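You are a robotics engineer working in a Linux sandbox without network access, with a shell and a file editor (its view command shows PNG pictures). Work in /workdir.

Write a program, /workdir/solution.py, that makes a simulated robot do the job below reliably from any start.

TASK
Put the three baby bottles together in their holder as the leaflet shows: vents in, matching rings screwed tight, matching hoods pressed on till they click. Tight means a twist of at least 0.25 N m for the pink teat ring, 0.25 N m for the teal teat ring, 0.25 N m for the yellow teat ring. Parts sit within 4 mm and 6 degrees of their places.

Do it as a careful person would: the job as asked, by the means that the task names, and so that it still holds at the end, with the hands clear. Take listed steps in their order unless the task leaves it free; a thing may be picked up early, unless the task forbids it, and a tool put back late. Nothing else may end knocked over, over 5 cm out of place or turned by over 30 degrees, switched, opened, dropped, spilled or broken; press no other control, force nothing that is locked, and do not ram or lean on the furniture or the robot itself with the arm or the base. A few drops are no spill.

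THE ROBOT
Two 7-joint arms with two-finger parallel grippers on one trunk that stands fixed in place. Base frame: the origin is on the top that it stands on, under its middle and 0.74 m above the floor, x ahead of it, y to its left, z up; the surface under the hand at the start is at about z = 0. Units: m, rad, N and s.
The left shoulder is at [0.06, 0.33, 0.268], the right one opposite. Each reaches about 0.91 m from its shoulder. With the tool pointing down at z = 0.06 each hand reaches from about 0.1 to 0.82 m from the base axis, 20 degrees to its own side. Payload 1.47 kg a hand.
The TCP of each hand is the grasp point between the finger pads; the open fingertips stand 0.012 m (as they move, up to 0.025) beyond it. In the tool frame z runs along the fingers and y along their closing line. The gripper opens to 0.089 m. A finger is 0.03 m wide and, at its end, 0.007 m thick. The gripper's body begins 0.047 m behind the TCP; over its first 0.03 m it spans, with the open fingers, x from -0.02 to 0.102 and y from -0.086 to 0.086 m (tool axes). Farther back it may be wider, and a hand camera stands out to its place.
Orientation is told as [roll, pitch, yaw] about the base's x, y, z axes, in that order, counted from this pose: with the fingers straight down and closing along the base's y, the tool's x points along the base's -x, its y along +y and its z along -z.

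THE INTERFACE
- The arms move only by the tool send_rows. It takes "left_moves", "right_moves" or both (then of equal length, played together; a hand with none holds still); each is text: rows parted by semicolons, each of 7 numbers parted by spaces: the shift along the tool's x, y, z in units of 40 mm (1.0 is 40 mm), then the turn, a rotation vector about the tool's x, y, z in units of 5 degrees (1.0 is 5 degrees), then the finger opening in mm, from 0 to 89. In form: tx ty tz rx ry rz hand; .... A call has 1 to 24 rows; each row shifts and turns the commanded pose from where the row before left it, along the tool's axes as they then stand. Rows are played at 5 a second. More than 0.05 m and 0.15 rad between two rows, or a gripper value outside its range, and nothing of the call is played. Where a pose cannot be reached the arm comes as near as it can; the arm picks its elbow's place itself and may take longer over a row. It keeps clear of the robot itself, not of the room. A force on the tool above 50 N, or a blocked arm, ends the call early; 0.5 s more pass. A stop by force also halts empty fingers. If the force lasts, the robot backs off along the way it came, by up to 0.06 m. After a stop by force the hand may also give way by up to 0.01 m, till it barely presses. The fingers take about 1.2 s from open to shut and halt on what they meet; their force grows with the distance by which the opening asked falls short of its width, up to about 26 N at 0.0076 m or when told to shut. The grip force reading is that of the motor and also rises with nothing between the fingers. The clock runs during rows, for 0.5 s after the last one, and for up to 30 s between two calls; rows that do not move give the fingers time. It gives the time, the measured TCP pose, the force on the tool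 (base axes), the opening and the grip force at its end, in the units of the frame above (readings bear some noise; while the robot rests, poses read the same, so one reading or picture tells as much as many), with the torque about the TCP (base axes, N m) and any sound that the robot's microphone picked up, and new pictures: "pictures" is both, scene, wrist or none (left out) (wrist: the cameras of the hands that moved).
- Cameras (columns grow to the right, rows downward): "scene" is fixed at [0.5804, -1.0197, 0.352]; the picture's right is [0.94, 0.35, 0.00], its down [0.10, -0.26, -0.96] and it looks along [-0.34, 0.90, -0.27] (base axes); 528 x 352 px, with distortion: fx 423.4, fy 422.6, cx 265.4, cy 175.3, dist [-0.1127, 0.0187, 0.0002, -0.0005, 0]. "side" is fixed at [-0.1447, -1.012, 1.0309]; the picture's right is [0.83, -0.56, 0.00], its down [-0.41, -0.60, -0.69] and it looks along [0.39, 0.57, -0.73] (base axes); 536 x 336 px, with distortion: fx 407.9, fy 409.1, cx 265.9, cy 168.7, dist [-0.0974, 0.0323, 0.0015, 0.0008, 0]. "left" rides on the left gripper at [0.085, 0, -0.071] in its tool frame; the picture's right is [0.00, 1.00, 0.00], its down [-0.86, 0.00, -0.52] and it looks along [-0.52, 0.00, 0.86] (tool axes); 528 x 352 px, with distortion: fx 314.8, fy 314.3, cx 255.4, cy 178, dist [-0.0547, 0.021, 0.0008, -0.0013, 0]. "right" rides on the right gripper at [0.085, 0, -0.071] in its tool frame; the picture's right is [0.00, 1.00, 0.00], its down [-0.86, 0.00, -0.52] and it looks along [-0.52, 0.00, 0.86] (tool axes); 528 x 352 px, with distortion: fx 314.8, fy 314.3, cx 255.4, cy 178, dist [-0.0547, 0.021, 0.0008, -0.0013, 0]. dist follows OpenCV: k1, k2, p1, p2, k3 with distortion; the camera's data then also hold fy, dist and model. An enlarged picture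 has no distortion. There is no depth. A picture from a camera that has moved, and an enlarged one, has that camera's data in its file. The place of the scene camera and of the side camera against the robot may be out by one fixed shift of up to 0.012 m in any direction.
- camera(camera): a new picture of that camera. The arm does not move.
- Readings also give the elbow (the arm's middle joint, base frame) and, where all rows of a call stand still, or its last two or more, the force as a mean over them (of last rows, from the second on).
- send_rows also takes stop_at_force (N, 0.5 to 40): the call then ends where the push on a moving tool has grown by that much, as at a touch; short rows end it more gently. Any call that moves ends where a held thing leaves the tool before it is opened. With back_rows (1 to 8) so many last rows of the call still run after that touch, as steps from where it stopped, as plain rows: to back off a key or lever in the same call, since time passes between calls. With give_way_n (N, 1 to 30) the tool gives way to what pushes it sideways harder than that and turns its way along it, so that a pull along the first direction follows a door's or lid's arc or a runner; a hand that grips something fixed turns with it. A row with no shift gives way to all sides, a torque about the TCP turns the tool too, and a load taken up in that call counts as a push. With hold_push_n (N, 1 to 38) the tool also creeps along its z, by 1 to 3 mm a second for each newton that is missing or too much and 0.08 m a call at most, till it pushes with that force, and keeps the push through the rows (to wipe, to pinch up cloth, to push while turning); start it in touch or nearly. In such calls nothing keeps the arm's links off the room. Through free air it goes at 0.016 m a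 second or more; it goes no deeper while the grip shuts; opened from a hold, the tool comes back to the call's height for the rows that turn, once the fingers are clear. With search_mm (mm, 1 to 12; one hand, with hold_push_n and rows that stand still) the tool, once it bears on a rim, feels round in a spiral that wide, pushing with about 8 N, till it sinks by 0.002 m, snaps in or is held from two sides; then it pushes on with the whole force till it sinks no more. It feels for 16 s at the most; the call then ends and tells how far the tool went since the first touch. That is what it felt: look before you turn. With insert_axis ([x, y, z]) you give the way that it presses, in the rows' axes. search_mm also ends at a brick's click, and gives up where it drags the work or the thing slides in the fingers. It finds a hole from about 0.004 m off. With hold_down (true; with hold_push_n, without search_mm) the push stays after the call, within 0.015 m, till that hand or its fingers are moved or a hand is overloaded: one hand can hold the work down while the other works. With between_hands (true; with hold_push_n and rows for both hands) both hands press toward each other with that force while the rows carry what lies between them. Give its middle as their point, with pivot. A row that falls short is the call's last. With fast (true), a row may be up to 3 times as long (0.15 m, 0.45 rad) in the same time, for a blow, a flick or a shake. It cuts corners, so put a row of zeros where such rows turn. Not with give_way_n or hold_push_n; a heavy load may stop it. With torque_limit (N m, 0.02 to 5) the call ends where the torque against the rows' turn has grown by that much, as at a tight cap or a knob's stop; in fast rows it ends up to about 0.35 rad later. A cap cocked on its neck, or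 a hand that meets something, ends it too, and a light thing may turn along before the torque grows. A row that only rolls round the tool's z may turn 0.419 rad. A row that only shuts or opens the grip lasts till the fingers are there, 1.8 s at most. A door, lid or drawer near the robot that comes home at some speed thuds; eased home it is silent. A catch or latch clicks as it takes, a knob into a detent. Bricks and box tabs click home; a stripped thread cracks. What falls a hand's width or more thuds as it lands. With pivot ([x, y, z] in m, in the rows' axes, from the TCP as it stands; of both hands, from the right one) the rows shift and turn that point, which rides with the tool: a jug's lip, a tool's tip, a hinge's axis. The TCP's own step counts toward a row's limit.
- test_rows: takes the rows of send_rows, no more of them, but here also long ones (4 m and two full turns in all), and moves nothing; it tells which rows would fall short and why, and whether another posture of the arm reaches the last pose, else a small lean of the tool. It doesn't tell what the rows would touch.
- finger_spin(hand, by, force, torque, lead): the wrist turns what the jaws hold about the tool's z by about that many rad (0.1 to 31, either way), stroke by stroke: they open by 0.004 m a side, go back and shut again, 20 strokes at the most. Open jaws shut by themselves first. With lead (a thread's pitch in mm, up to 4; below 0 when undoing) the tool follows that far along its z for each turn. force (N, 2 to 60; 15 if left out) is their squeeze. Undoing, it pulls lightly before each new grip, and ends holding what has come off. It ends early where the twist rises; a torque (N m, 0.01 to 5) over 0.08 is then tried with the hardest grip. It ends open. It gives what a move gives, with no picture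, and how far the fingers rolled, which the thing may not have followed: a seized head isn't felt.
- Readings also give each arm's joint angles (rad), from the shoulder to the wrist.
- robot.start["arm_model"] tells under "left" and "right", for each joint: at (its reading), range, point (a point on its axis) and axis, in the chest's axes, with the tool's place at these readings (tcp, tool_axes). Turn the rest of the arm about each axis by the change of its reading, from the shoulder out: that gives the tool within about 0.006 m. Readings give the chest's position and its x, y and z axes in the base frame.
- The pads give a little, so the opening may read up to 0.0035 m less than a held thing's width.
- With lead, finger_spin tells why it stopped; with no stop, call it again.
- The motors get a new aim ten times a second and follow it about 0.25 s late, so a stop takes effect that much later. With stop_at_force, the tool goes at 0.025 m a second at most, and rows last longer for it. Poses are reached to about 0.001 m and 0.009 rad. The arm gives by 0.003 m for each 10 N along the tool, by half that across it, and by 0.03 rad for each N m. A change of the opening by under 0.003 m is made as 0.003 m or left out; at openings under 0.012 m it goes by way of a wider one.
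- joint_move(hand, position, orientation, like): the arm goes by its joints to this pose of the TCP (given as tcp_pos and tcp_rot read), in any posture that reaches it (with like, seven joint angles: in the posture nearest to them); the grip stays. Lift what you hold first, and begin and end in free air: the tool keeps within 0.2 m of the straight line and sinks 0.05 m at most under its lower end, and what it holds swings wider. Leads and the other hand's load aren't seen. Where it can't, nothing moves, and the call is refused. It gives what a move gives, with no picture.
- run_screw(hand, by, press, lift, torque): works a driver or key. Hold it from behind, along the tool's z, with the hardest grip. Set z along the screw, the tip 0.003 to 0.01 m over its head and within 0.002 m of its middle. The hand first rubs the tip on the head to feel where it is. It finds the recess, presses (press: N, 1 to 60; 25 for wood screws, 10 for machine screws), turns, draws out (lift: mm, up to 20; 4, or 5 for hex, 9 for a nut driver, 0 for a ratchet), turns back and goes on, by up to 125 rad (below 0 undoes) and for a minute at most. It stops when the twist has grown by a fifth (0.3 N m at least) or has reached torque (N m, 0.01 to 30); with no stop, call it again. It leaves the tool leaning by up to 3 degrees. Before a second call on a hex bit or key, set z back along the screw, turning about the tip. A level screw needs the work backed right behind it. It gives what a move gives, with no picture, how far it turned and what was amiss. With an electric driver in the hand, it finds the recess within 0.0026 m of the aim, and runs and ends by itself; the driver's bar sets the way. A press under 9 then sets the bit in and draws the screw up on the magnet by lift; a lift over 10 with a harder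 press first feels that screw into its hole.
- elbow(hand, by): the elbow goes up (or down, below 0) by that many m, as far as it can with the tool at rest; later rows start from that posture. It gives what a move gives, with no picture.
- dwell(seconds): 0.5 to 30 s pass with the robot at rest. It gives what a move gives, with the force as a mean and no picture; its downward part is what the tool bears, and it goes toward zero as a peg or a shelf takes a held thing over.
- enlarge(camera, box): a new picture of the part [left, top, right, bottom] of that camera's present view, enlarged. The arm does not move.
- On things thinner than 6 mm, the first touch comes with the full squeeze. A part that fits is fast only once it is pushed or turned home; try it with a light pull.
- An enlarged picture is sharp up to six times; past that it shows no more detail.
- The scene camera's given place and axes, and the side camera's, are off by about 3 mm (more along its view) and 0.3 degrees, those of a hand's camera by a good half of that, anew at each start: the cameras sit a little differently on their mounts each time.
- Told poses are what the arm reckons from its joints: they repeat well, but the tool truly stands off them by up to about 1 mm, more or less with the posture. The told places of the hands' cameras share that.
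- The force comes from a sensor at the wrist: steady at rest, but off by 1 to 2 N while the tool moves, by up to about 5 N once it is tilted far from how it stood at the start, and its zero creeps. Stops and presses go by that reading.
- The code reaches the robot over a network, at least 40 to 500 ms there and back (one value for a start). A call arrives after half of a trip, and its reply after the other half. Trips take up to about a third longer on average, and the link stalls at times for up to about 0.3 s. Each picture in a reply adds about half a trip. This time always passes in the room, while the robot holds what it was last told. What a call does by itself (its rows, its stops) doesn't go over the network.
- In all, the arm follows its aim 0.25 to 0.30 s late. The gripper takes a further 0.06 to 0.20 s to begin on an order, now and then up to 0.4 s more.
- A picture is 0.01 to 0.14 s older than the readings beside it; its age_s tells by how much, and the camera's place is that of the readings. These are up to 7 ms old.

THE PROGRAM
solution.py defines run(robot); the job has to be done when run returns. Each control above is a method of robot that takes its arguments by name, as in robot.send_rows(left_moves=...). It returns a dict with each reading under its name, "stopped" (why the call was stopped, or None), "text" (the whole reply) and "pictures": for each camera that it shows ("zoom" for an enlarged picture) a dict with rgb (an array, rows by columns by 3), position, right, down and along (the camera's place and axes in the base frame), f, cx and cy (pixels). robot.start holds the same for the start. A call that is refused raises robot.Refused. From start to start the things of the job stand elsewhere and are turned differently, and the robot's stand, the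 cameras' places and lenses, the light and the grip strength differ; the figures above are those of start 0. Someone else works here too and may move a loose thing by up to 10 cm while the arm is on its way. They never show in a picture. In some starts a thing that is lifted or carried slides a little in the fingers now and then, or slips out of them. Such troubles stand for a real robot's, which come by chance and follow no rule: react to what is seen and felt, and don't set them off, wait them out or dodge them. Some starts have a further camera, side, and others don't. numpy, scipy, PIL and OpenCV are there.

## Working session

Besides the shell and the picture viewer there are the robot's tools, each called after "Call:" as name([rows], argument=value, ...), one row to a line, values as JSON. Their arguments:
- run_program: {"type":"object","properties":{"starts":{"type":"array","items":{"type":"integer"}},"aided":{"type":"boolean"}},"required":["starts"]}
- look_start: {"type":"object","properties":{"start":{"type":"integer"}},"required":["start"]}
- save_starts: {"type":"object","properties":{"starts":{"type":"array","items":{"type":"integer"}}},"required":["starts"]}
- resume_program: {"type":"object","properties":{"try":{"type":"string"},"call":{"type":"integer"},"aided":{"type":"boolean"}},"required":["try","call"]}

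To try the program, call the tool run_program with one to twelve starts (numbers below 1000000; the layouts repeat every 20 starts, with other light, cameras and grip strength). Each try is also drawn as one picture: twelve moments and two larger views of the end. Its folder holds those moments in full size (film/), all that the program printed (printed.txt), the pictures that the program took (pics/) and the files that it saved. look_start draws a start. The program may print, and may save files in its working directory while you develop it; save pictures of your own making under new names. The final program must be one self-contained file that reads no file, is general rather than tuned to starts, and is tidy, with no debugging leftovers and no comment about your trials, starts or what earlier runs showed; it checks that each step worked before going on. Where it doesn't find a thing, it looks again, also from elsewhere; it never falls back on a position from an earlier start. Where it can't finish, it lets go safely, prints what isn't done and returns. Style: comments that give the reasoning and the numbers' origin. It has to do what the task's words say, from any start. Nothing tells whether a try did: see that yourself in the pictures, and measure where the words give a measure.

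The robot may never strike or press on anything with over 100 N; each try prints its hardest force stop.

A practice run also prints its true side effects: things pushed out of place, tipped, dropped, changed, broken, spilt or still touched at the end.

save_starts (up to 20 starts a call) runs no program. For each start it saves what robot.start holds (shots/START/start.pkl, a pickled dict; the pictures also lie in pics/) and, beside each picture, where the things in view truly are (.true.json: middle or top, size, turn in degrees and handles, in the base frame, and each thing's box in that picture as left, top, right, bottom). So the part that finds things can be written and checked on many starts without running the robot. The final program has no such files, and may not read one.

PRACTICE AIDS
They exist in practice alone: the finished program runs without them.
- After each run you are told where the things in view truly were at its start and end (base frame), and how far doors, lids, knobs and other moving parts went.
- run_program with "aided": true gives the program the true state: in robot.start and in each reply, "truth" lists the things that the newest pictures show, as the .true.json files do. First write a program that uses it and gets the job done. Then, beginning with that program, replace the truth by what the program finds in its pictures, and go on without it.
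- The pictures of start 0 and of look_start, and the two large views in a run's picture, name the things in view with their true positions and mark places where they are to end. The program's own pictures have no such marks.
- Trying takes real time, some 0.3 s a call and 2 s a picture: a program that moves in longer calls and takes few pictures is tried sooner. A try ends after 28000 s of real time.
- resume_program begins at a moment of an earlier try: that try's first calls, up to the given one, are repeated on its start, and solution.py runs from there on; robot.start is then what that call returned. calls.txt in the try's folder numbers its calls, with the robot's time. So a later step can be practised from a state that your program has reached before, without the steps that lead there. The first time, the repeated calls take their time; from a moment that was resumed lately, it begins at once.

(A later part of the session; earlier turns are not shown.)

```bash
cd /workdir; cat src/10_geometry.py src/20_arms.py
```

```text
import itertools
from collections import Counter, namedtuple

import numpy as np
import cv2
from scipy.spatial.transform import Rotation

# ----------------------------------------------------------------------------- geometry

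UP = np.array([0.0, 0.0, 1.0])
TOOL_DOWN = np.diag([-1.0, 1.0, -1.0])  # the tool's axes at roll = pitch = yaw = 0
HANDS = ("left", "right")


def other(hand):
    return "right" if hand == "left" else "left"


def norm(v):
    return np.linalg.norm(v, axis=-1)


def unit(v):
    v = np.asarray(v, float)
    return v / np.maximum(norm(v), 1e-12)[..., None]


def turn(vector):
    """Rotation matrix of a rotation vector."""
    return Rotation.from_rotvec(vector).as_matrix()


def turn_between(Ra, Rb):
    """Rotation vector, in Ra's own axes, that takes Ra to Rb."""
    return Rotation.from_matrix(np.swapaxes(Ra, -1, -2) @ Rb).as_rotvec()


def heading(angle):
    """Level unit vector."""
    angle = np.asarray(angle, float)
    return np.stack([np.cos(angle), np.sin(angle), np.zeros_like(angle)], -1)


def angle_between(a, b):
    return np.arccos(np.clip(np.sum(unit(a) * unit(b), -1), -1, 1))


def wrap(angle):
    return (angle + np.pi) % (2 * np.pi) - np.pi


def frame_about(axis):
    """Axes whose z is the given one and whose y is level."""
    z = unit(axis)
    y = np.cross(UP, z)
    y = unit(y) if norm(y) > 1e-6 else np.array([0.0, 1.0, 0.0])
    return np.column_stack([np.cross(y, z), y, z])


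def axes_from_xz(x, z):
    return np.stack([x, np.cross(z, x), z], -1)


def box_distance(points, centre, axes, half):
    d = np.abs((points - centre) @ axes) - half
    return norm(np.maximum(d, 0)) + np.minimum(d.max(-1), 0)


# ----------------------------------------------------------------------------- the robot's body

# The right arm as spheres (link, x, y, z, radius), from its foot and with all joints at zero,
# laid over pictures of it. The left arm is its mirror image.
ARM_SPHERES = np.array([
    (0, 0, 0, -0.022, 0.068), (0, 0, 0, 0.04, 0.054), (0, 0, 0, 0.08, 0.054), (0, 0, 0, 0.12, 0.054),
    (0, 0, 0, 0.16, 0.054), (0, -0.085, 0, 0.035, 0.035),
    (1, 0, 0, 0.21, 0.054), (1, 0, 0, 0.268, 0.056), (1, 0, 0.035, 0.268, 0.056),
    (2, 0, 0.085, 0.268, 0.055), (2, 0, 0.085, 0.32, 0.05), (2, 0, 0.075, 0.37, 0.052),
    (2, 0, 0.03, 0.385, 0.054), (2, 0, 0, 0.40, 0.056), (2, 0, 0, 0.455, 0.052),
    (3, 0.015, 0, 0.51, 0.054), (3, 0.0525, 0, 0.561, 0.054), (3, 0.0525, -0.03, 0.561, 0.052),
    (4, 0.0525, -0.085, 0.561, 0.048), (4, 0.02, -0.075, 0.60, 0.046), (4, -0.02, -0.035, 0.63, 0.05),
    (4, -0.025, 0, 0.675, 0.047), (4, -0.025, 0, 0.725, 0.044),
    (5, -0.025, 0, 0.775, 0.043), (5, -0.025, -0.035, 0.815, 0.042), (5, -0.025, -0.06, 0.86, 0.038),
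    (5, -0.025, -0.058, 0.9035, 0.043),
    (6, -0.025, 0, 0.9035, 0.045), (6, -0.06, 0, 0.9035, 0.043), (6, -0.101, 0, 0.905, 0.047),
    (6, -0.101, 0, 0.945, 0.043), (7, -0.101, 0, 0.985, 0.044)])

CAMERA_AT = np.array([0.085, 0.0, -0.071])  # the hand camera in the tool frame, as specified
CAMERA_AXES = np.column_stack([(0, 1, 0), unit((-0.86, 0, -0.52)), unit((-0.52, 0, 0.86))])
FULLY_OPEN = 0.089


def finger_reach(opening):
    """How far the fingertips stand beyond the TCP. They swing on 55 mm links, which gives the
    specified 12 mm when open and 25 mm at the most."""
    return np.sqrt(0.055 ** 2 - (opening / 2 - 0.009) ** 2) - 0.030


def hand_spheres(opening):
    """The gripper as spheres (x, y, z, radius) in the tool frame."""
    tip, pad = finger_reach(opening), opening / 2
    # The knuckle's corner lies 50 mm from its hinge, 0.45 rad outside the link to the finger.
    link = np.arctan2(pad - 0.009, tip + 0.030) + 0.45
    hinge, boss = np.array([0.035, -0.091]), np.array([pad + 0.026, tip - 0.061])
    corner = hinge + 0.050 * np.array([np.sin(link), np.cos(link)])
    pads, rest = [], []
    for side in (-1, 1):
        for x in (-0.0122, -0.004, 0.004, 0.0122):
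            pads.append((x, side * (pad + 0.0035), tip - 0.0035, 0.004))
        for back in (0.011, 0.02, 0.029, 0.037):
            pads += [(x, side * (pad + 0.006), tip - back, 0.006) for x in (-0.0105, 0, 0.0105)]
        for x in (-0.008, 0.008):
            rest += [(x, side * (pad + 0.011), tip - 0.046, 0.009), (x, side * boss[0], boss[1], 0.009),
                     (x, side * (pad / 2 + 0.0155), tip / 2 - 0.061, 0.008)]
        for y, z in (corner, (corner + boss) / 2, (corner + hinge) / 2):
            rest.append((0, side * y, z, 0.009))
    rest += [(x, y, -0.060, 0.015) for x in (-0.012, 0.012) for y in (-0.037, -0.013, 0.013, 0.037)]
    rest += [(0, y, -0.085, 0.031) for y in (-0.024, 0, 0.024)]
    rest += [(0, y, -0.118, 0.037) for y in (-0.02, 0.02)] + [(0, 0, -0.150, 0.044)]
    rest += [(-0.043, 0, z, 0.021) for z in (-0.099, -0.119)]  # the box on the gripper's back
    rest += [(0.092, 0, -0.083, 0.021), (0.072, 0, -0.103, 0.010), (0.058, 0, -0.116, 0.010),
             (0.044, 0, -0.128, 0.010)]  # the camera and its bracket
    return np.array(pads + rest)


def camera_poses(place, along, rolls):
    """Tool poses that put the hand camera at a place, looking along a direction. At roll 0 the
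    picture's bottom, where the fingers show, is its far side."""
    along = unit(along)
    right = unit(np.cross(UP, along))
    right = right * np.cos(rolls)[:, None] + np.cross(along, right) * np.sin(rolls)[:, None]
    R = axes_from_xz(right, np.broadcast_to(along, right.shape)) @ CAMERA_AXES.T
    return place - R @ CAMERA_AT, R


class Arm:
    """Kinematics of one arm, for many postures at once."""

    def __init__(self, model, chest):
        self.limits = np.array(model["range"], float)
        self._set_joints(np.array(model["point"]) + chest, unit(model["axis"]))
        self.tcp = np.array(model["tcp"]) + chest
        self.tool = Rotation.from_matrix(np.array(model["tool_axes"]).T).as_matrix()
        # The model is given at the start's posture: carry it back to all joints at zero.
        self.tcp, self.tool, points, axes = (a[0] for a in self._chain(-np.array([model["at"]])))
        self._set_joints(points, axes)
        self.foot = self.points[0] * [1, 1, 0]
        self.side = np.sign(self.foot[1])  # +1 for the left arm
        self.link = ARM_SPHERES[:, 0].astype(int)
        self.centres = self.foot + ARM_SPHERES[:, 1:4] * [1, -self.side, 1]
        self.radii = ARM_SPHERES[:, 4]

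    def _set_joints(self, points, axes):
        self.points, self.axes = points, axes
        self.cross = np.array([np.cross(np.eye(3), a) for a in axes])

    def _links(self, q):
        """Each link's turn and shift from the zero posture."""
        R, t = [np.tile(np.eye(3), (len(q), 1, 1))], [np.zeros((len(q), 3))]
        sin, cos = np.sin(q)[..., None, None], np.cos(q)[..., None, None]
        for j, K in enumerate(self.cross):
            joint = R[j] @ self.points[j] + t[j]
            R.append(R[j] @ (np.eye(3) + sin[:, j] * K + (1 - cos[:, j]) * (K @ K)))
            t.append(joint - R[-1] @ self.points[j])
        return np.stack(R, 1), np.stack(t, 1)

    def _chain(self, q):
        R, t = self._links(q)
        points = np.einsum("njab,jb->nja", R[:, :7], self.points) + t[:, :7]
        axes = np.einsum("njab,jb->nja", R[:, :7], self.axes)
        return R[:, 7] @ self.tcp + t[:, 7], R[:, 7] @ self.tool, points, axes

    def pose(self, q):
        p, R = self._chain(np.atleast_2d(q))[:2]
        return (p, R) if np.ndim(q) == 2 else (p[0], R[0])

    def spheres(self, q, on_tool):
        """Centres of the arm's spheres, then of those that ride on the tool, and all radii."""
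        R, t = self._links(np.atleast_2d(q))
        arm = np.einsum("nsab,sb->nsa", R[:, self.link], self.centres) + t[:, self.link]
        at_zero = self.tcp + on_tool[:, :3] @ self.tool.T
        hand = at_zero @ np.swapaxes(R[:, 7], 1, 2) + t[:, 7, None]
        return np.concatenate([arm, hand], 1), np.concatenate([self.radii, on_tool[:, 3]])

    def follow(self, p, R, q, steps=6, swivel=1.0):
        """Least joint motion from postures q to poses (p, R), which is how the arm follows rows.
        A small swivel keeps joint 3, and with it the elbow's lean. Also tells which got there."""
        q, weight = np.array(q, float), np.array([1, 1, swivel, 1, 1, 1, 1.0])
        for step in range(steps + 1):
            at, axes_now, points, axes = self._chain(q)
            miss = Rotation.from_matrix(R @ np.swapaxes(axes_now, 1, 2)).as_rotvec()
            miss = np.hstack([p - at, 0.3 * miss])  # 0.3 m makes turns comparable to shifts
            if step == steps or norm(miss).max() < 2e-5:
                return q, norm(miss) < 5e-4
            J = np.concatenate([np.cross(axes, at[:, None] - points), 0.3 * axes], 2) * weight[:, None]
            gain = np.linalg.solve(np.swapaxes(J, 1, 2) @ J + 2e-5 * np.eye(6), miss[..., None])
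            dq = (J @ gain)[..., 0] * weight
            q += dq * np.minimum(1, 0.5 / np.maximum(np.abs(dq).max(1), 1e-9))[:, None]

    def solve(self, p, R, swivels=(0.0,), flips=(1,)):
        """Elbow-up postures for the poses (p, R): (postures, index of each one's pose)."""
        index = np.tile(np.arange(len(p)), len(swivels) * len(flips))
        swivel = np.repeat(swivels, len(p) * len(flips))
        flip = np.tile(np.repeat(flips, len(p)), len(swivels))
        p, R = p[index], R[index]
        # First guess: a two-link arm reaches the wrist, and the wrist turns as a ball joint.
        upper, fore = self.points[3] - self.points[1], self.points[5] - self.points[3]
        a, b, lean_a, lean_b = norm(upper), norm(fore), np.arctan2(*upper[::2]), np.arctan2(*fore[::2])
        offset = self.tool.T @ (self.points[5] - self.tcp)
        sense = self.axes[0, 2]
        q = np.zeros((len(p), 7))
        q[:, 2] = swivel
        beside = np.zeros((len(p), 3))
        for _ in range(3):
            wrist = p + R[:, :, 2] * offset[2] + beside - self.points[1]
            far = np.clip(norm(wrist), abs(a - b) + 0.02, a + b - 0.002)
            q[:, 1] = (np.arctan2(norm(wrist[:, :2]), wrist[:, 2]) - lean_a
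                       - np.arccos((a * a + far * far - b * b) / (2 * a * far)))
            q[:, 3] = np.pi - np.arccos((a * a + b * b - far * far) / (2 * a * b)) + lean_a - lean_b
            q[:, 0], q[:, 4:] = 0, 0
            reached = self._chain(q)[2][:, 5] - self.points[1]
            q[:, 0] = sense * (np.arctan2(wrist[:, 1], wrist[:, 0]) - np.arctan2(reached[:, 1], reached[:, 0]))
            M = np.swapaxes(self._links(q)[0][:, 4], 1, 2) @ R @ self.tool.T
            q[:, 4] = sense * np.arctan2(flip * M[:, 1, 2], flip * M[:, 0, 2])
            q[:, 5] = flip * np.arccos(np.clip(M[:, 2, 2], -1, 1))
            q[:, 6] = sense * np.arctan2(flip * M[:, 2, 1], -flip * M[:, 2, 0])
            points = self._chain(q)[2]
            beside = points[:, 5] - points[:, 6]
            beside -= R[:, :, 2] * np.sum(beside * R[:, :, 2], 1)[:, None]
        q, good = self.follow(p, R, q, steps=14, swivel=0.2)
        q[:, ::2] = wrap(q[:, ::2])
        good &= self.room(q) > 0
        return q[good], index[good]

    def room(self, q):
        """How far the joints stay from their limits, less a reserve: at a limit the arm would
        swing its elbow instead. The reserve is largest for the rolling joints, which drift most."""
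        reserve = np.array([0.15, 0.12, 0.15, 0.05, 0.2, 0.12, 0.25])
        return (np.minimum(q - self.limits[:, 0], self.limits[:, 1] - q) - reserve).min(-1)
```

```bash
cd /workdir; cat src/30_things.py
```

```text
# ----------------------------------------------------------------------------- the things of the job

# What a pixel may show. OWN stands for a part's own colour, RIM for the strip round its outline.
UNKNOWN, TABLE, PLAIN, CLEAR, OWN, RIM = range(6)
PAINT = {"pink": 6, "teal": 7, "yellow": 8, "blue": 9}
COLOURS = ("pink", "teal", "yellow")


class Shape:
    """A solid of revolution. Its z runs up its axis, from its lowest point as it is assembled.
    pieces: convex slices, each (its look, [(z, radius), ...]), measured in enlarged pictures.
    waist: where the pads take it: its z and its width there, how far that lies in from the
        fingertips at most, and how far below it they may reach without touching the table.
    rests: the tilts, in degrees, at which it can lie on the table.
    seat: the height of its lowest point when it has been set in its place on the holder.
    entry: from how far above that it can meet anything on its way in."""

    CELL, SPAN = 0.0005, 0.07

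    def __init__(self, name, pieces, waist, rests, seat, entry):
        self.name, self.waist, self.rests, self.seat, self.entry = name, waist, np.radians(rests), seat, entry
        around = heading(np.arange(32) * np.pi / 16)
        self.pieces = [(look, np.vstack([r * around + z * UP for z, r in rings])) for look, rings in pieces]
        self.profile = np.vstack([rings for _, rings in pieces])
        self.height, self.radius = self.profile.max(0)
        self.bound = np.hypot(self.height / 2, self.radius)
        # Signed distances in the half plane (z, radius), as a table.
        rows, cols = int((self.height + 2 * self.SPAN) / self.CELL), int((self.radius + self.SPAN) / self.CELL)
        z, r = np.arange(rows) * self.CELL - self.SPAN, np.arange(cols) * self.CELL
        inside = (r < self.radius_at(z)[:, None]).astype(np.uint8)
        self.table = self.CELL * (cv2.distanceTransform(1 - inside, cv2.DIST_L2, 5)
                                  - cv2.distanceTransform(inside, cv2.DIST_L2, 5))

    def radius_at(self, z):
        return np.interp(z, *self.profile.T, left=0, right=0)

    def lowest(self, tilt):
        """Height of its lowest point over its base point."""
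        return (self.profile @ [np.cos(tilt), -np.sin(tilt)]).min()


BOTTLE = Shape("bottle", [(OWN, [(0, 0.0255), (0.003, 0.028), (0.080, 0.028)]),
                          (CLEAR, [(0.080, 0.0275), (0.093, 0.027), (0.106, 0.0215)]),
                          (CLEAR, [(0.106, 0.0215), (0.118, 0.0215)])],
               waist=(0.078, 0.056, 0.0145, 1), rests=(0, 90, 180), seat=0.008, entry=0.024)
VENT = Shape("vent", [(OWN, [(0, 0.004), (0.061, 0.004)]),
                      (OWN, [(0.061, 0.004), (0.087, 0.0185), (0.094, 0.0185)]),
                      (OWN, [(0.094, 0.021), (0.103, 0.021)])],
             waist=(0.0985, 0.042, 0.009, 1), rests=(79, 10, 180), seat=0.032, entry=0.094)
RING = Shape("teat ring", [(OWN, [(0, 0.0285), (0.0145, 0.0285)]),
                           (OWN, [(0.0145, 0.0258), (0.023, 0.026), (0.0255, 0.024)]),
                           (PLAIN, [(0.0255, 0.0185), (0.032, 0.0185), (0.043, 0.007)]),
                           (PLAIN, [(0.043, 0.006), (0.057, 0.006), (0.0605, 0.003)])],
             waist=(0.011, 0.057, 0.008, 0.008), rests=(0, 90, 120), seat=0.1185, entry=0.017)
HOOD = Shape("hood", [(OWN, [(0, 0.0288), (0.024, 0.0288), (0.0475, 0.0197), (0.0515, 0.015)])],
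             waist=(0.016, 0.0575, 0.0115, 0.012), rests=(0, 90, 112, 180), seat=0.130, entry=0.02)
SHAPES = (BOTTLE, VENT, RING, HOOD)  # in the leaflet's order


class Part:
    """A bottle, vent, ring or hood, and where it is believed to be."""

    def __init__(self, shape, colour, base=(0, 0, 0), axis=UP):
        self.shape, self.colour, self.paint = shape, colour, PAINT[colour]
        self.base, self.axis = np.array(base, float), unit(axis)
        self.paints, self.hollow = [self.paint], shape is BOTTLE
        self.seen = False  # is its place known?
        self.resting = True  # does it rest on something level, in one of its usual ways?
        self.fast = False  # has it been screwed tight or clicked on?

    def __str__(self):
        return f"{self.colour} {self.shape.name}"

    def at(self, z):
        return self.base + z * self.axis

    @property
    def middle(self):
        return self.at(self.shape.height / 2)

    @property
    def tilt(self):
        return angle_between(self.axis, UP)

    def copy(self, base=None, axis=None):
        return Part(self.shape, self.colour, self.base if base is None else base, self.axis if axis is None else axis)

    def rested(self, tilt, towards=0.0, spot=(0, 0, 0)):
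        """A copy that rests on the table with its middle over a spot."""
        axis = heading(towards) * np.sin(tilt) + UP * np.cos(tilt)
        return self.copy(spot - axis * [1, 1, 0] * self.shape.height / 2 - UP * self.shape.lowest(tilt), axis)

    def spheres(self):
        """Spheres (x, y, z, radius) on its axis that cover it."""
        shape, z = self.shape, np.linspace(0.008, self.shape.height - 0.008, 7)
        radii = np.maximum(shape.radius_at(z - 0.006), shape.radius_at(z + 0.006)) + 0.001
        return np.column_stack([self.base + z[:, None] * self.axis, radii])

    def put(self, like):
        self.base, self.axis, self.resting, self.seen = like.base.copy(), like.axis.copy(), like.resting, True

    def move(self, shift, spin=(0, 0, 0)):
        """Shift it, and spin it about its middle."""
        middle, self.axis = self.middle + shift, turn(spin) @ self.axis
        self.base = middle - self.axis * self.shape.height / 2

    def freedom(self):
        """How far a fit may shift and turn it: axes, and the six spreads along and about them.
        What stands flat keeps its height and stays level."""
        axes = frame_about(self.axis)
        axes = axes_from_xz(np.cross(axes[:, 1], UP), UP)
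        if not self.resting:
            return axes, [0.02, 0.02, 0.02, 0.3, 0.3, 0.3]
        if abs(self.axis[2]) > 0.9999:
            return axes, [0.03, 0.03, 0.0002, 1e-5, 1e-5, 1e-5]
        return axes, [0.03, 0.03, 0.002, 0.02 + 0.2 * self.axis[2] ** 2, 0.04, 0.6]

    def pieces(self):
        axes = frame_about(self.axis)
        return [(self.paint if look == OWN else look, self.base + points @ axes.T) for look, points in self.shape.pieces]

    def distance(self, points):
        shape = self.shape
        out = norm(points - self.middle) - shape.bound
        near = out < shape.SPAN
        d = points[near] - self.base
        z = d @ self.axis
        row = np.clip((z + shape.SPAN) / shape.CELL + 0.5, 0, len(shape.table) - 1).astype(int)
        col = np.minimum(norm(d - z[:, None] * self.axis) / shape.CELL + 0.5, shape.table.shape[1] - 1)
        out[near] = np.maximum(out[near], shape.table[row, col.astype(int)])
        return out


class Hold(Part):
    """A part as it sits at the fingers, placed in the tool's frame. Its axis leans from the tool's
    -z towards the camera by lean, and its point at height z lies at (x, depth) in that frame."""

    def __init__(self, part, lean, z, x, depth, width):
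        axis = np.array([np.sin(lean), 0, -np.cos(lean)])
        super().__init__(part.shape, part.colour, np.array([x, 0, depth]) - z * axis, axis)
        self.part, self.lean, self.z, self.width = part, lean, z, width

    @classmethod
    def by_waist(cls, part, lean):
        """A leaning finger's lower corner would meet the table before a low waist lay on the pad.
        The waist is then shifted towards that corner, 15 mm from the pad's middle."""
        z, width, inset, room = part.shape.waist
        sin, cos = max(abs(np.sin(lean)), 0.01), max(np.cos(lean), 0.3)
        across = np.clip(0.015 - 0.4 * room / sin, 0, 0.009)
        inset = np.clip((room - (0.015 - across) * sin) / cos, 0.005, inset)
        return cls(part, lean, z, -np.sign(lean) * across, finger_reach(width) - inset, width)

    @classmethod
    def by_tube(cls, vent, lean):
        """A lying vent by its 8 mm tube, near the pads' lower corner, which has to clear the table."""
        across = 0.010 * np.clip(4 * (vent.tilt - abs(lean)), -1, 1)
        return cls(vent, lean, 0.045, np.sign(lean) * across, finger_reach(0.008) - 0.005, 0.008)

    def tool_poses(self, part, spins):
        """The parts are round, so the tool may stand at any spin about a part's axis."""
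        R = frame_about(part.axis) @ turn(UP * spins[:, None]) @ frame_about(self.axis).T
        return part.base - R @ self.base, R

    def tool_pose(self, part, near):
        """Of these poses, the one whose axes are nearest to the given ones."""
        now = near @ self.axis
        R = turn(unit(np.cross(now, part.axis)) * angle_between(now, part.axis)) @ near
        return part.base - R @ self.base, R

    def carried(self, p, R, slide=0.006):
        """The part in the room when the tool is at (p, R). It can slide and swing in the pads'
        plane; out of it, it only seems to move, by the camera's own error."""
        part = self.copy(p + R @ self.base, R @ self.axis)
        part.freedom = lambda: (R, [slide, 0.0005, slide, 0.005, slide / 0.03, 0.005])
        return part


class Fixture:
    """A white thing made of boxes that stands level. Its x runs along its length.
    BOXES: (middle, half sizes, lean about x), measured in pictures; it is searched for by the first."""

    BOXES, CORNER = (), 0.0
    YAWS, NEAREST = (0, 180), 0.05  # it is searched for at these turns (degrees), from this x on
    SUPPORT = 0.4  # the share of its outline that has to show; a likeness elsewhere has less
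    paint, paints, hollow = PLAIN, (), True

    def __init__(self, place=(0, 0), yaw=0.0):
        self.base, self.yaw = np.array([place[0], place[1], 0.0]), yaw

    def __str__(self):
        return type(self).__name__.lower()

    @property
    def middle(self):
        return self.base

    @property
    def axes(self):
        return turn(UP * self.yaw)

    def to_world(self, points):
        return self.base + np.asarray(points, float) @ self.axes.T

    def move(self, shift, spin=(0, 0, 0)):
        self.base, self.yaw = self.base + shift * np.array([1, 1, 0]), self.yaw + spin[2]

    def freedom(self):
        return np.eye(3), [0.03, 0.03, 1e-5, 1e-5, 1e-5, 0.2]

    def boxes(self):
        axes = self.axes
        return [(self.base + axes @ middle, axes @ turn([lean, 0, 0]), np.array(half)) for middle, half, lean in self.BOXES]

    def pieces(self):
        arc = heading((np.arange(16) + 0.5) * np.pi / 8)
        signs = np.vstack([np.sign(arc) + UP, np.sign(arc) - UP])
        return [(PLAIN, middle + (signs * (half - self.CORNER * (1 - UP)) + self.CORNER * np.vstack([arc, arc])) @ axes.T)
                for middle, axes, half in self.boxes()]

    def distance(self, points):
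        return np.min([box_distance(points, *box) for box in self.boxes()], 0)


class Holder(Fixture):
    BOXES, CORNER = [((0, 0, 0.016), (0.128, 0.042, 0.016), 0)], 0.01
    WELLS = (-0.086, 0.0, 0.086)
    paints = [PAINT[colour] for colour in COLOURS]  # on its labels
    order = None  # the colours of its wells, once the labels are read

    def well(self, colour):
        return self.to_world([self.WELLS[self.order.index(colour)], 0, 0])


class Stand(Fixture):
    BOXES = [((0, 0, 0.101), (0.107, 0.032, 0.002), 0), ((0, 0, 0.002), (0.11, 0.042, 0.002), 0),
             ((-0.105, 0, 0.052), (0.002, 0.032, 0.05), 0), ((0.105, 0, 0.052), (0.002, 0.032, 0.05), 0)]


class Leaflet(Fixture):
    BOXES = [((0, 0, 0.002), (0.21, 0.0965, 0.002), 0), ((0, -0.003, 0.1325), (0.21, 0.002, 0.161), -0.61)]
    YAWS, NEAREST, SUPPORT = (-120, -58), 0.4, 0.3  # it faces the robot; its back is against a white wall

    def wall_distance(self, points):
        """The leaflet stands with its back to a wall."""
        return self.base[0] + 0.08 - points[..., 0]
```

```bash
cd /workdir; cat src/40_vision.py
```

```text
# ----------------------------------------------------------------------------- reading pictures

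DISC = cv2.getStructuringElement(cv2.MORPH_ELLIPSE, (5, 5))


def classify(rgb):
    """Label each pixel. The hue bands leave some 8 degrees round what the plastics show in warm and
    in cool light. Table and white differ in 3 log G - 2 log R - log B, which the light's warmth
    hardly changes: it is about 0.5 for the green table and 0 for white."""
    smooth = cv2.GaussianBlur(rgb, (0, 0), 0.8)
    hue, sat, val = cv2.split(cv2.cvtColor(smooth.astype(np.float32) / 255, cv2.COLOR_RGB2HSV))
    labels = np.where(np.log(smooth + np.float32(4)) @ np.float32([-2, 3, -1]) > 0.24, TABLE, PLAIN).astype(np.uint8)
    # The table's deep shadows come near yellow in warm light, so yellow has to be brighter.
    for colour, low, high, pale, dark in (("pink", 322, 368, 0.2, 0.14), ("teal", 135, 184, 0.38, 0.12),
                                          ("yellow", 28, 62, 0.58, 0.27), ("blue", 184, 230, 0.2, 0.14)):
        labels[((hue - low) % 360 < high - low) & (sat > pale) & (val > dark)] = PAINT[colour]
    return labels


def fill(image, pixels, value):
    """Paint the convex hull of some pixel places."""
    hull = cv2.convexHull(np.clip(pixels, -2e4, 2e4).astype(np.float32))
    cv2.fillConvexPoly(image, np.round(hull * 16).astype(np.int32), int(value), shift=4)


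class View:
    """A picture without its distortion, labelled, and the hand camera that took it. The camera's
    place is reckoned from the tool's pose (p, R), so that seeing and reaching share their errors.
    mount: that camera's error of place and turn, in its own axes, shared by all its views."""

    def __init__(self, picture, p, R, mount):
        self.f = np.array([picture["f"], picture.get("fy", picture["f"])])
        self.centre = np.array([picture["cx"], picture["cy"]])
        self.K = np.array([[self.f[0], 0, self.centre[0]], [0, self.f[1], self.centre[1]], [0, 0, 1]])
        rgb = cv2.undistort(np.ascontiguousarray(picture["rgb"]), self.K, np.array(picture.get("dist", np.zeros(5)), float))
        self.image, self.labels = cv2.GaussianBlur(rgb.astype(np.float32), (0, 0), 0.6), classify(rgb)
        self.size = np.array(rgb.shape[1::-1])
        self.backdrop = np.zeros(self.labels.shape, bool)  # where colours are not those of parts
        self.told = p + R @ CAMERA_AT, R @ CAMERA_AXES
        self.mount, self.error = mount, np.zeros(6)  # the error is the arm's own in this posture
        self.place()

    def place(self):
        error = self.mount + self.error
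        self.position, self.axes = self.told[0] + self.told[1] @ error[:3], self.told[1] @ turn(error[3:])

    def project(self, points):
        local = (points - self.position) @ self.axes
        return local[..., :2] / np.maximum(local[..., 2:], 0.01) * self.f + self.centre

    def rays(self, pixels):
        flat = (pixels - self.centre) / self.f
        return np.concatenate([flat, np.ones_like(flat[..., :1])], -1) @ self.axes.T

    def on_plane(self, pixel, height):
        ray = self.rays(np.asarray(pixel, float))
        return self.position + ray * (height - self.position[2]) / min(ray[2], -0.05)

    def scale(self, point):
        """Pixels per metre at a point."""
        return self.f[0] / max((point - self.position) @ self.axes[:, 2], 0.01)

    def hide(self, centres, radii):
        """Blank out what these spheres cover."""
        ahead = (centres - self.position) @ self.axes[:, 2] > radii + 0.005
        sight = unit(centres[ahead] - self.position)
        a = unit(np.cross(sight, self.axes[:, 1]))
        circle = heading(np.arange(12) * np.pi / 6)
        rims = centres[ahead, None] + 1.1 * radii[ahead, None, None] * (circle @ np.stack([a, np.cross(sight, a), sight], 1))
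        for rim in rims:
            fill(self.labels, self.project(rim), UNKNOWN)

    def mask(self, thing):
        """The pixels that a thing covers, with two more all round."""
        covered = np.zeros(self.labels.shape, np.uint8)
        for _, points in thing.pieces():
            if ((points - self.position) @ self.axes[:, 2]).max() > 0.01:
                fill(covered, self.project(points), 1)
        return cv2.dilate(covered, DISC) > 0

    def far_first(self, thing):
        return sorted(thing.pieces(), key=lambda piece: -norm(piece[1].mean(0) - self.position))

    def drawing(self, thing):
        """The window round a thing, the labels that it would show there, and the share of it that
        falls inside the picture. None if it is out of view."""
        pieces = self.far_first(thing)
        pixels = [self.project(points) for _, points in pieces]
        rim, every = int(min(0.006 * self.scale(thing.middle), 20)) + 5, np.vstack(pixels)
        low, high = np.floor(every.min(0)) - rim, np.ceil(every.max(0)) + rim + 1
        corner, far = np.maximum(low, 0).astype(int), np.minimum(high, self.size).astype(int)
        if (far <= corner).any():
            return None
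        drawn = np.zeros((far - corner)[::-1], np.uint8)
        for (look, _), piece in zip(pieces, pixels):
            fill(drawn, piece - corner, look)
        grown = cv2.dilate(drawn, cv2.getStructuringElement(cv2.MORPH_ELLIPSE, (2 * rim + 1, 2 * rim + 1)))
        drawn[(grown > 0) & (drawn == 0)] = RIM
        return np.s_[corner[1]:far[1], corner[0]:far[0]], drawn, np.prod(far - corner) / np.prod(high - low)

    def votes(self, thing):
        """For and against a thing being there, as shares of its area. Other things may stand in
        front of it, so only the bare table, or its colour where none should be, speaks against it."""
        drawing = self.drawing(thing)
        if drawing is None:
            return np.zeros(2)
        window, drawn, share = drawing
        # Colours bleed by two pixels, so nothing that near a border counts against it.
        inner = cv2.morphologyEx(drawn, cv2.MORPH_GRADIENT, DISC) == 0
        pairs, own = drawn * 10 + self.labels[window], thing.paint
        count, clash = (np.bincount(p.ravel(), minlength=100).reshape(10, 10) for p in (pairs, pairs[inner]))
        good, bad, area = count[own, own], clash[own, TABLE] + 2 * clash[RIM, own], count[own].sum()
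        if own != PLAIN:  # a ring's teat counts as far as the ring itself shows
            good += count[PLAIN, PLAIN] * good / max(area, 1)
            bad += clash[PLAIN, own] + clash[PLAIN, TABLE] + clash[own, PLAIN] / 4
            area += count[PLAIN].sum() + count[CLEAR].sum() / 6
        return np.array([good, bad]) * share / max(area, 30)

    def outline(self, thing):
        """Points on a thing's outline: in space, in the picture, their outward normals and looks."""
        hulls = []
        for look, points in self.far_first(thing):
            pixels = self.project(points)
            order = cv2.convexHull(np.clip(pixels, -2e4, 2e4).astype(np.float32), returnPoints=False)[:, 0]
            step = np.roll(pixels[order], -1, 0) - pixels[order]
            hulls.append((look, points[order], pixels[order], norm(step), unit(step[:, ::-1] * [1, -1])))
        found = []
        for i, (look, points, pixels, lengths, normals) in enumerate(hulls):
            ends = np.cumsum(lengths)
            along = np.linspace(0, ends[-1], int(np.clip(ends[-1] / 3, 8, 150)), endpoint=False)
            edge = np.searchsorted(ends, along, side="right")
            back = ((ends[edge] - along) / lengths[edge])[:, None]
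            sample = points[edge] * back + points[(edge + 1) % len(points)] * (1 - back)
            at = self.project(sample)
            keep = (at > 2).all(1) & (at < self.size - 3).all(1) & ((sample - self.position) @ self.axes[:, 2] > 0.03)
            on_paint = np.zeros(len(at), bool)
            for k, (its_look, _, corners, _, outward) in enumerate(hulls):
                out = [(u @ outward.T - (corners * outward).sum(1)).max(1) for u in (at, at + 2 * normals[edge])]
                if k > i or (k < i and its_look == look):  # no edge shows behind a piece or on a like one
                    keep &= (out[0] > -0.05) & (out[1] > 1.2)
                elif k < i:
                    on_paint |= out[1] < -2
            # A clear piece has no edge of its own, but the paint behind it ends there.
            sense, look, keep = (-1, thing.paint, keep & on_paint) if look == CLEAR else (1, look, keep)
            found.append((sample[keep], at[keep], sense * normals[edge][keep], np.full(keep.sum(), look)))
        return [np.concatenate(column) for column in zip(*found)]

    def edges(self, thing, reach, others):
        """Search up to reach (m) across a thing's outline for the edge in the picture. Gives the
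        outline's points where there is one, the directions in space across it, how far out the
        edge lies (m), and at how many points it could be looked for."""
        points, pixels, normals, looks = self.outline(thing)
        clear = ~hidden(points, self.position, [o for o in others if o is not thing])
        points, pixels, normals, looks = points[clear], pixels[clear], normals[clear], looks[clear]
        if len(points) < 4:
            return points[:0], points[:0], np.zeros(0), 0
        half = int(np.clip(reach * self.scale(thing.middle), 2, 40)) + 3
        offsets = np.arange(-half, half + 1.0)
        line = (pixels[:, None] + offsets[:, None] * normals[:, None]).astype(np.float32)
        colours = cv2.remap(self.image, line[..., 0], line[..., 1], cv2.INTER_LINEAR)
        labels = cv2.remap(self.labels, line[..., 0], line[..., 1], cv2.INTER_NEAREST)
        inside = labels == looks[:, None]
        outside = ~inside & (labels != UNKNOWN)
        # A shadow's edge changes the brightness alone, so for colours little but the hue counts.
        change, beyond = colours[:, 2:] - colours[:, :-2], unit(np.roll(colours, -2, 1)[:, 1:-1] + 2)
        slope = norm(change - np.where(looks == PLAIN, 0, 0.7)[:, None, None] * beyond * np.sum(change * beyond, 2, keepdims=True))
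        score = slope[:, 2:-2] * (inside[:, :-6] | inside[:, 1:-5]) * (outside[:, 6:] | outside[:, 5:-1])
        score *= (labels[:, 6:] != UNKNOWN) * np.exp(-(offsets[3:-3] / half) ** 2)
        best, rows = score.argmax(1), np.arange(len(score))
        before, peak, after = (slope[rows, best + 2 + k] for k in (-1, 0, 1))
        found = offsets[best + 3] + np.clip((after - before) / np.maximum(2 * (2 * peak - before - after), 1e-3), -1, 1)
        found -= 0.5 * (looks == PLAIN)  # white blooms by half a pixel
        good = score[rows, best] > 5
        across = unit(np.cross(self.rays(pixels + normals[:, ::-1] * [-1, 1]), self.rays(pixels)))
        depth = (points - self.position) @ self.axes[:, 2]
        edge = self.position + self.rays(pixels + found[:, None] * normals) * depth[:, None]
        return points[good], across[good], np.sum((edge - points) * across, 1)[good], np.sum(labels[:, half + 3] != UNKNOWN)


def hidden(points, camera, things):
    """Which points lie behind one of the things: each line of sight is walked in safe steps."""
    covered = np.zeros(len(points), bool)
    if len(points) == 0:
        return covered
    way, middle = unit(camera - points), points.mean(0)
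    for thing in things:
        offset, sight = thing.middle - middle, unit(camera - middle)
        spread = norm(points - middle).max() + (0.065 if isinstance(thing, Part) else 0.3)
        if norm(offset - sight * max(offset @ sight, 0)) < spread:
            walked = np.full(len(points), 0.002)
            for _ in range(8):
                gap = thing.distance(points + way * walked[:, None])
                covered |= gap < 0.0005
                walked += np.maximum(1.3 * gap, 0.004)
    return covered


def evidence(views, thing):
    """How many views' worth of a thing is seen where it is supposed to be, less what speaks
    against it, and how one-sided that is (1: nothing against it, -1: nothing for it)."""
    good, bad = np.sum([view.votes(thing) for view in views], 0)
    return good - bad, (good - bad) / (good + bad + 0.02)


def fit(views, things, others=(), reaches=(0.012, 0.007, 0.004, 0.003), together=False, calibrate=False):
    """Move things till their outlines lie on the edges in the views (Gauss-Newton, with outliers
    weighed down), each by itself or together. With calibrate, the cameras' errors are unknowns too, with the specified
    spreads: 1.7 mm and 0.17 degrees for a mount, and under 1 mm for the arm in each posture."""
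    mounts = list({id(view.mount): view.mount for view in views}.values())
    blocks = things + (views + mounts if calibrate else [])
    count = 1 if together else len(blocks)
    slot = {id(block): 6 * (i % count) + np.arange(6) for i, block in enumerate(blocks)}
    prior, moved = np.zeros((6 * count, 6 * count)), np.zeros(6 * count)
    for block in blocks:
        if isinstance(block, View):
            axes, spread = np.eye(3), [0.0005] * 3 + [0.001] * 3
        elif isinstance(block, np.ndarray):
            axes, spread = np.eye(3), [0.0015] * 3 + [0.003] * 3
        else:
            axes, spread = block.freedom()
        both = np.kron(np.eye(2), axes)
        prior[np.ix_(slot[id(block)], slot[id(block)])] = both / np.square(spread) @ both.T
    for reach in reaches:
        normal, pull = prior.copy(), -prior @ moved
        for view in views:
            for thing in things:
                points, across, offset, _ = view.edges(thing, reach, (*things, *others))
                if len(points) < 4:
                    continue
                J = np.zeros((len(points), len(moved)))
                J[:, slot[id(thing)]] = np.hstack([across, np.cross(points - thing.middle, across)])
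                if calibrate:
                    lever = np.cross(points - view.position, across)
                    J[:, slot[id(view)]] = J[:, slot[id(view.mount)]] = -np.hstack([across @ view.axes, lever @ view.axes])
                # An edge is good to half a pixel, the shapes to 0.3 mm; neighbours err alike.
                noise = np.hypot(0.5 / view.scale(thing.middle), 0.0003)
                weight = min(0.4, 25 / len(points)) / (noise ** 2 * (1 + (offset / max(reach / 3, noise)) ** 2) ** 2)
                normal += J.T @ (J * weight[:, None])
                pull += J.T @ (weight * offset)
        step = np.linalg.solve(normal, pull)
        moved += step
        for block in blocks:
            change = step[slot[id(block)]]
            if isinstance(block, View):
                block.error += change
            elif isinstance(block, np.ndarray):
                block += change
            else:
                block.move(change[:3], change[3:])
        for view in views:
            view.place()


def find_fixture(views, kind, others=()):
    """A white thing of that kind in its place, or None. The views are laid onto the plane of its
    first box's top, where that face is white in all of them and has table round it in at least one."""
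    cell, corner, size = 0.004, np.array([-0.15, -0.8]), (270, 400)
    (_, _, z), half, _ = kind.BOXES[0]
    white, seen, table = np.zeros((3, *size[::-1]), np.float32)
    cols, rows = np.arange(size[0]), np.arange(size[1])[:, None]
    for view in views:
        plane = np.column_stack([(cell, 0, 0), (0, cell, 0), np.append(corner, z + half[2]) - view.position])
        H = view.K @ view.axes.T @ plane
        labels = cv2.warpPerspective(view.labels, H, size, flags=cv2.INTER_NEAREST | cv2.WARP_INVERSE_MAP)
        labels[cols * H[2, 0] + rows * H[2, 1] < -H[2, 2]] = UNKNOWN  # behind the camera
        white += (labels == PLAIN) - 2.0 * (labels == TABLE)
        seen += labels != UNKNOWN
        table = np.maximum(table, labels == TABLE)
    white /= np.maximum(seen, 1)
    grid = np.stack(np.meshgrid(*[np.arange(-62, 63) * cell] * 2), -1)
    scores, yaws = [], np.radians(np.arange(*kind.YAWS, 4))
    for yaw in yaws:
        out = (np.abs(grid @ turn(UP * yaw)[:2, :2]) - half[:2]).max(-1)
        face, strip = np.float32(out < 0), np.float32((out > 0.002) & (out < 0.016))
        scores.append(cv2.filter2D(white, -1, face / face.sum()) + cv2.filter2D(table, -1, strip / strip.sum()))
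    scores, best, most = np.array(scores), None, 0
    scores[:, :, (corner[0] + cell * cols < kind.NEAREST) | (corner[0] + cell * cols > 0.85)] = -9
    for _ in range(6):
        k, row, col = np.unravel_index(scores.argmax(), scores.shape)
        scores[:, max(row - 12, 0):row + 13, max(col - 12, 0):col + 13] = -9
        guess = kind(corner + cell * np.array([col, row]), yaws[k])
        if all(norm(guess.base - o.base) > 0.07 for o in others if isinstance(o, Fixture)):
            fit(views, [guess], others, reaches=(0.016, 0.012, 0.009, 0.007, 0.005, 0.003))
            # A stretch of wall or floor may match as closely, but only with a little of the outline.
            support = edge_support(views, guess, others)
            amount = edge_support(views, guess, others, doubt=1000)
            if support > kind.SUPPORT and amount > most:
                best, most = guess, amount
    return best


def edge_counts(views, thing, others=()):
    """At how many points of a thing's outline the views show its edge, and at how many they could."""
    near = looked = 0
    for view in views:
        offsets, count = view.edges(thing, 0.004, others)[2:]
        near, looked = near + np.sum(np.abs(offsets) < 1.2 / view.scale(thing.middle) + 0.001), looked + count
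    return near, looked


def edge_support(views, thing, others=(), doubt=20):
    """The share of these, with doubt more points counted as showing no edge."""
    near, looked = edge_counts(views, thing, others)
    return near / (looked + doubt)


def read_labels(views, holder):
    """The colours of the holder's wells from the labels on its side, or None if they don't show."""
    shown = np.zeros((3, 3))
    patch = np.stack(np.meshgrid(np.linspace(-0.012, 0.012, 5), [0], np.linspace(0.012, 0.02, 3)), -1).reshape(-1, 3)
    for view, side, well in itertools.product(views, (-1, 1), range(3)):
        points = holder.to_world(patch + [holder.WELLS[well], side * holder.BOXES[0][1][1], 0])
        facing = unit(view.position - points[0]) @ holder.axes[:, 1] * side
        pixels = view.project(points).round().astype(int)
        if facing > 0.15 and (pixels >= 0).all() and (pixels < view.size).all():
            labels = view.labels[pixels[:, 1], pixels[:, 0]]
            shown[well] += [facing * np.mean(labels == PAINT[colour]) for colour in COLOURS]
    ranked = sorted(itertools.permutations(range(3)), key=lambda order: -shown[range(3), order].sum())
    best, second = (shown[range(3), order].sum() for order in ranked[:2])
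    return [COLOURS[i] for i in ranked[0]] if best - second > 0.3 and best > 1.3 * second else None


def strays(view, paint, things):
    """The blobs of a colour that none of the things accounts for: (area, pixel of the middle)."""
    left = np.uint8((view.labels == paint) & ~view.backdrop)
    for drawing in (view.drawing(thing) for thing in things if paint in thing.paints):
        if drawing:
            left[drawing[0]][drawing[1] > 0] = 0
    _, _, stats, centres = cv2.connectedComponentsWithStats(left)
    for pixels, centre in zip(stats[1:, cv2.CC_STAT_AREA], centres[1:]):
        spot = view.on_plane(centre, 0.025)
        area = pixels / view.scale(spot) ** 2
        if 2.5e-4 < area < 0.02 and norm(spot[:2]) < 1.0:  # from a quarter of a vent to four bottles
            yield area, centre


def find_parts(views, wanted, others, resting=True):
    """Look for loose parts and put them where they are seen. Each stray blob of their colour is
    matched with each way that they can lie, and the best matches are fitted in all views."""
    for paint in sorted({part.paint for part in wanted}):
        missing, candidates = [part for part in wanted if part.paint == paint], []
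        kinds = list({part.shape: part for part in missing}.values())
        blobs = [(area, view, centre) for view in views for area, centre in strays(view, paint, others)]
        for _, view, centre in sorted(blobs, key=lambda blob: -blob[0])[:30 if resting else 4]:
            explained = [guess for _, sure, guess in candidates if sure > 0.85]
            if all(norm(centre - c) > 6 for _, c in strays(view, paint, others + explained)):
                continue
            guesses = sorted(blob_guesses(view, centre, kinds, resting), key=lambda g: -np.subtract(*view.votes(g)))
            best = sorted(guesses[:8 if resting else 120], key=lambda g: -evidence(views, g)[0])[:2 if resting else 5]
            for guess in best + [g for g in guesses if g.tilt == 0 and resting and g not in best]:
                fit(views, [guess], others)
                amount, sure = evidence(views, guess)
                candidates.append((amount * (0.3 + edge_support(views, guess, others)), sure, guess))
        for amount, sure, guess in sorted(candidates, key=lambda candidate: -candidate[0]):
            part = next((part for part in missing if part.shape is guess.shape), None)
            core = guess.spheres()[:, :3]
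            apart = all(thing.distance(core).min() > -0.002 for thing in others if resting or not thing.hollow)
            if part and amount > 0.4 and sure > 0.55 and apart:
                part.put(guess)
                missing.remove(part)
                others = others + [part]


def blob_guesses(view, centre, kinds, resting):
    """Poses of each kind of part, placed so that its colour's middle shows at a pixel: either as
    it can rest on the table, or at any tilt and height, as it might lie on other things."""
    for kind in kinds:
        for tilt in kind.shape.rests if resting else np.linspace(0, np.pi, 7):
            for towards in np.arange(0, 2 * np.pi, 7 if np.sin(tilt) < 0.3 else np.pi / 8 if resting else np.pi / 6):
                for height in (0,) if resting else (0.005, 0.032, 0.07, 0.12):
                    guess = kind.rested(tilt, towards)
                    guess.move(view.on_plane(centre, guess.middle[2] + height) - guess.middle)
                    guess.resting, drawing, z = resting, view.drawing(guess), guess.middle[2]
                    rows, cols = np.nonzero(drawing[1] == guess.paint) if drawing else ((), ())
                    if len(rows):
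                        drawn = [cols.mean() + drawing[0][1].start, rows.mean() + drawing[0][0].start]
                        guess.move(view.on_plane(centre, z) - view.on_plane(drawn, z))
                        yield guess
```

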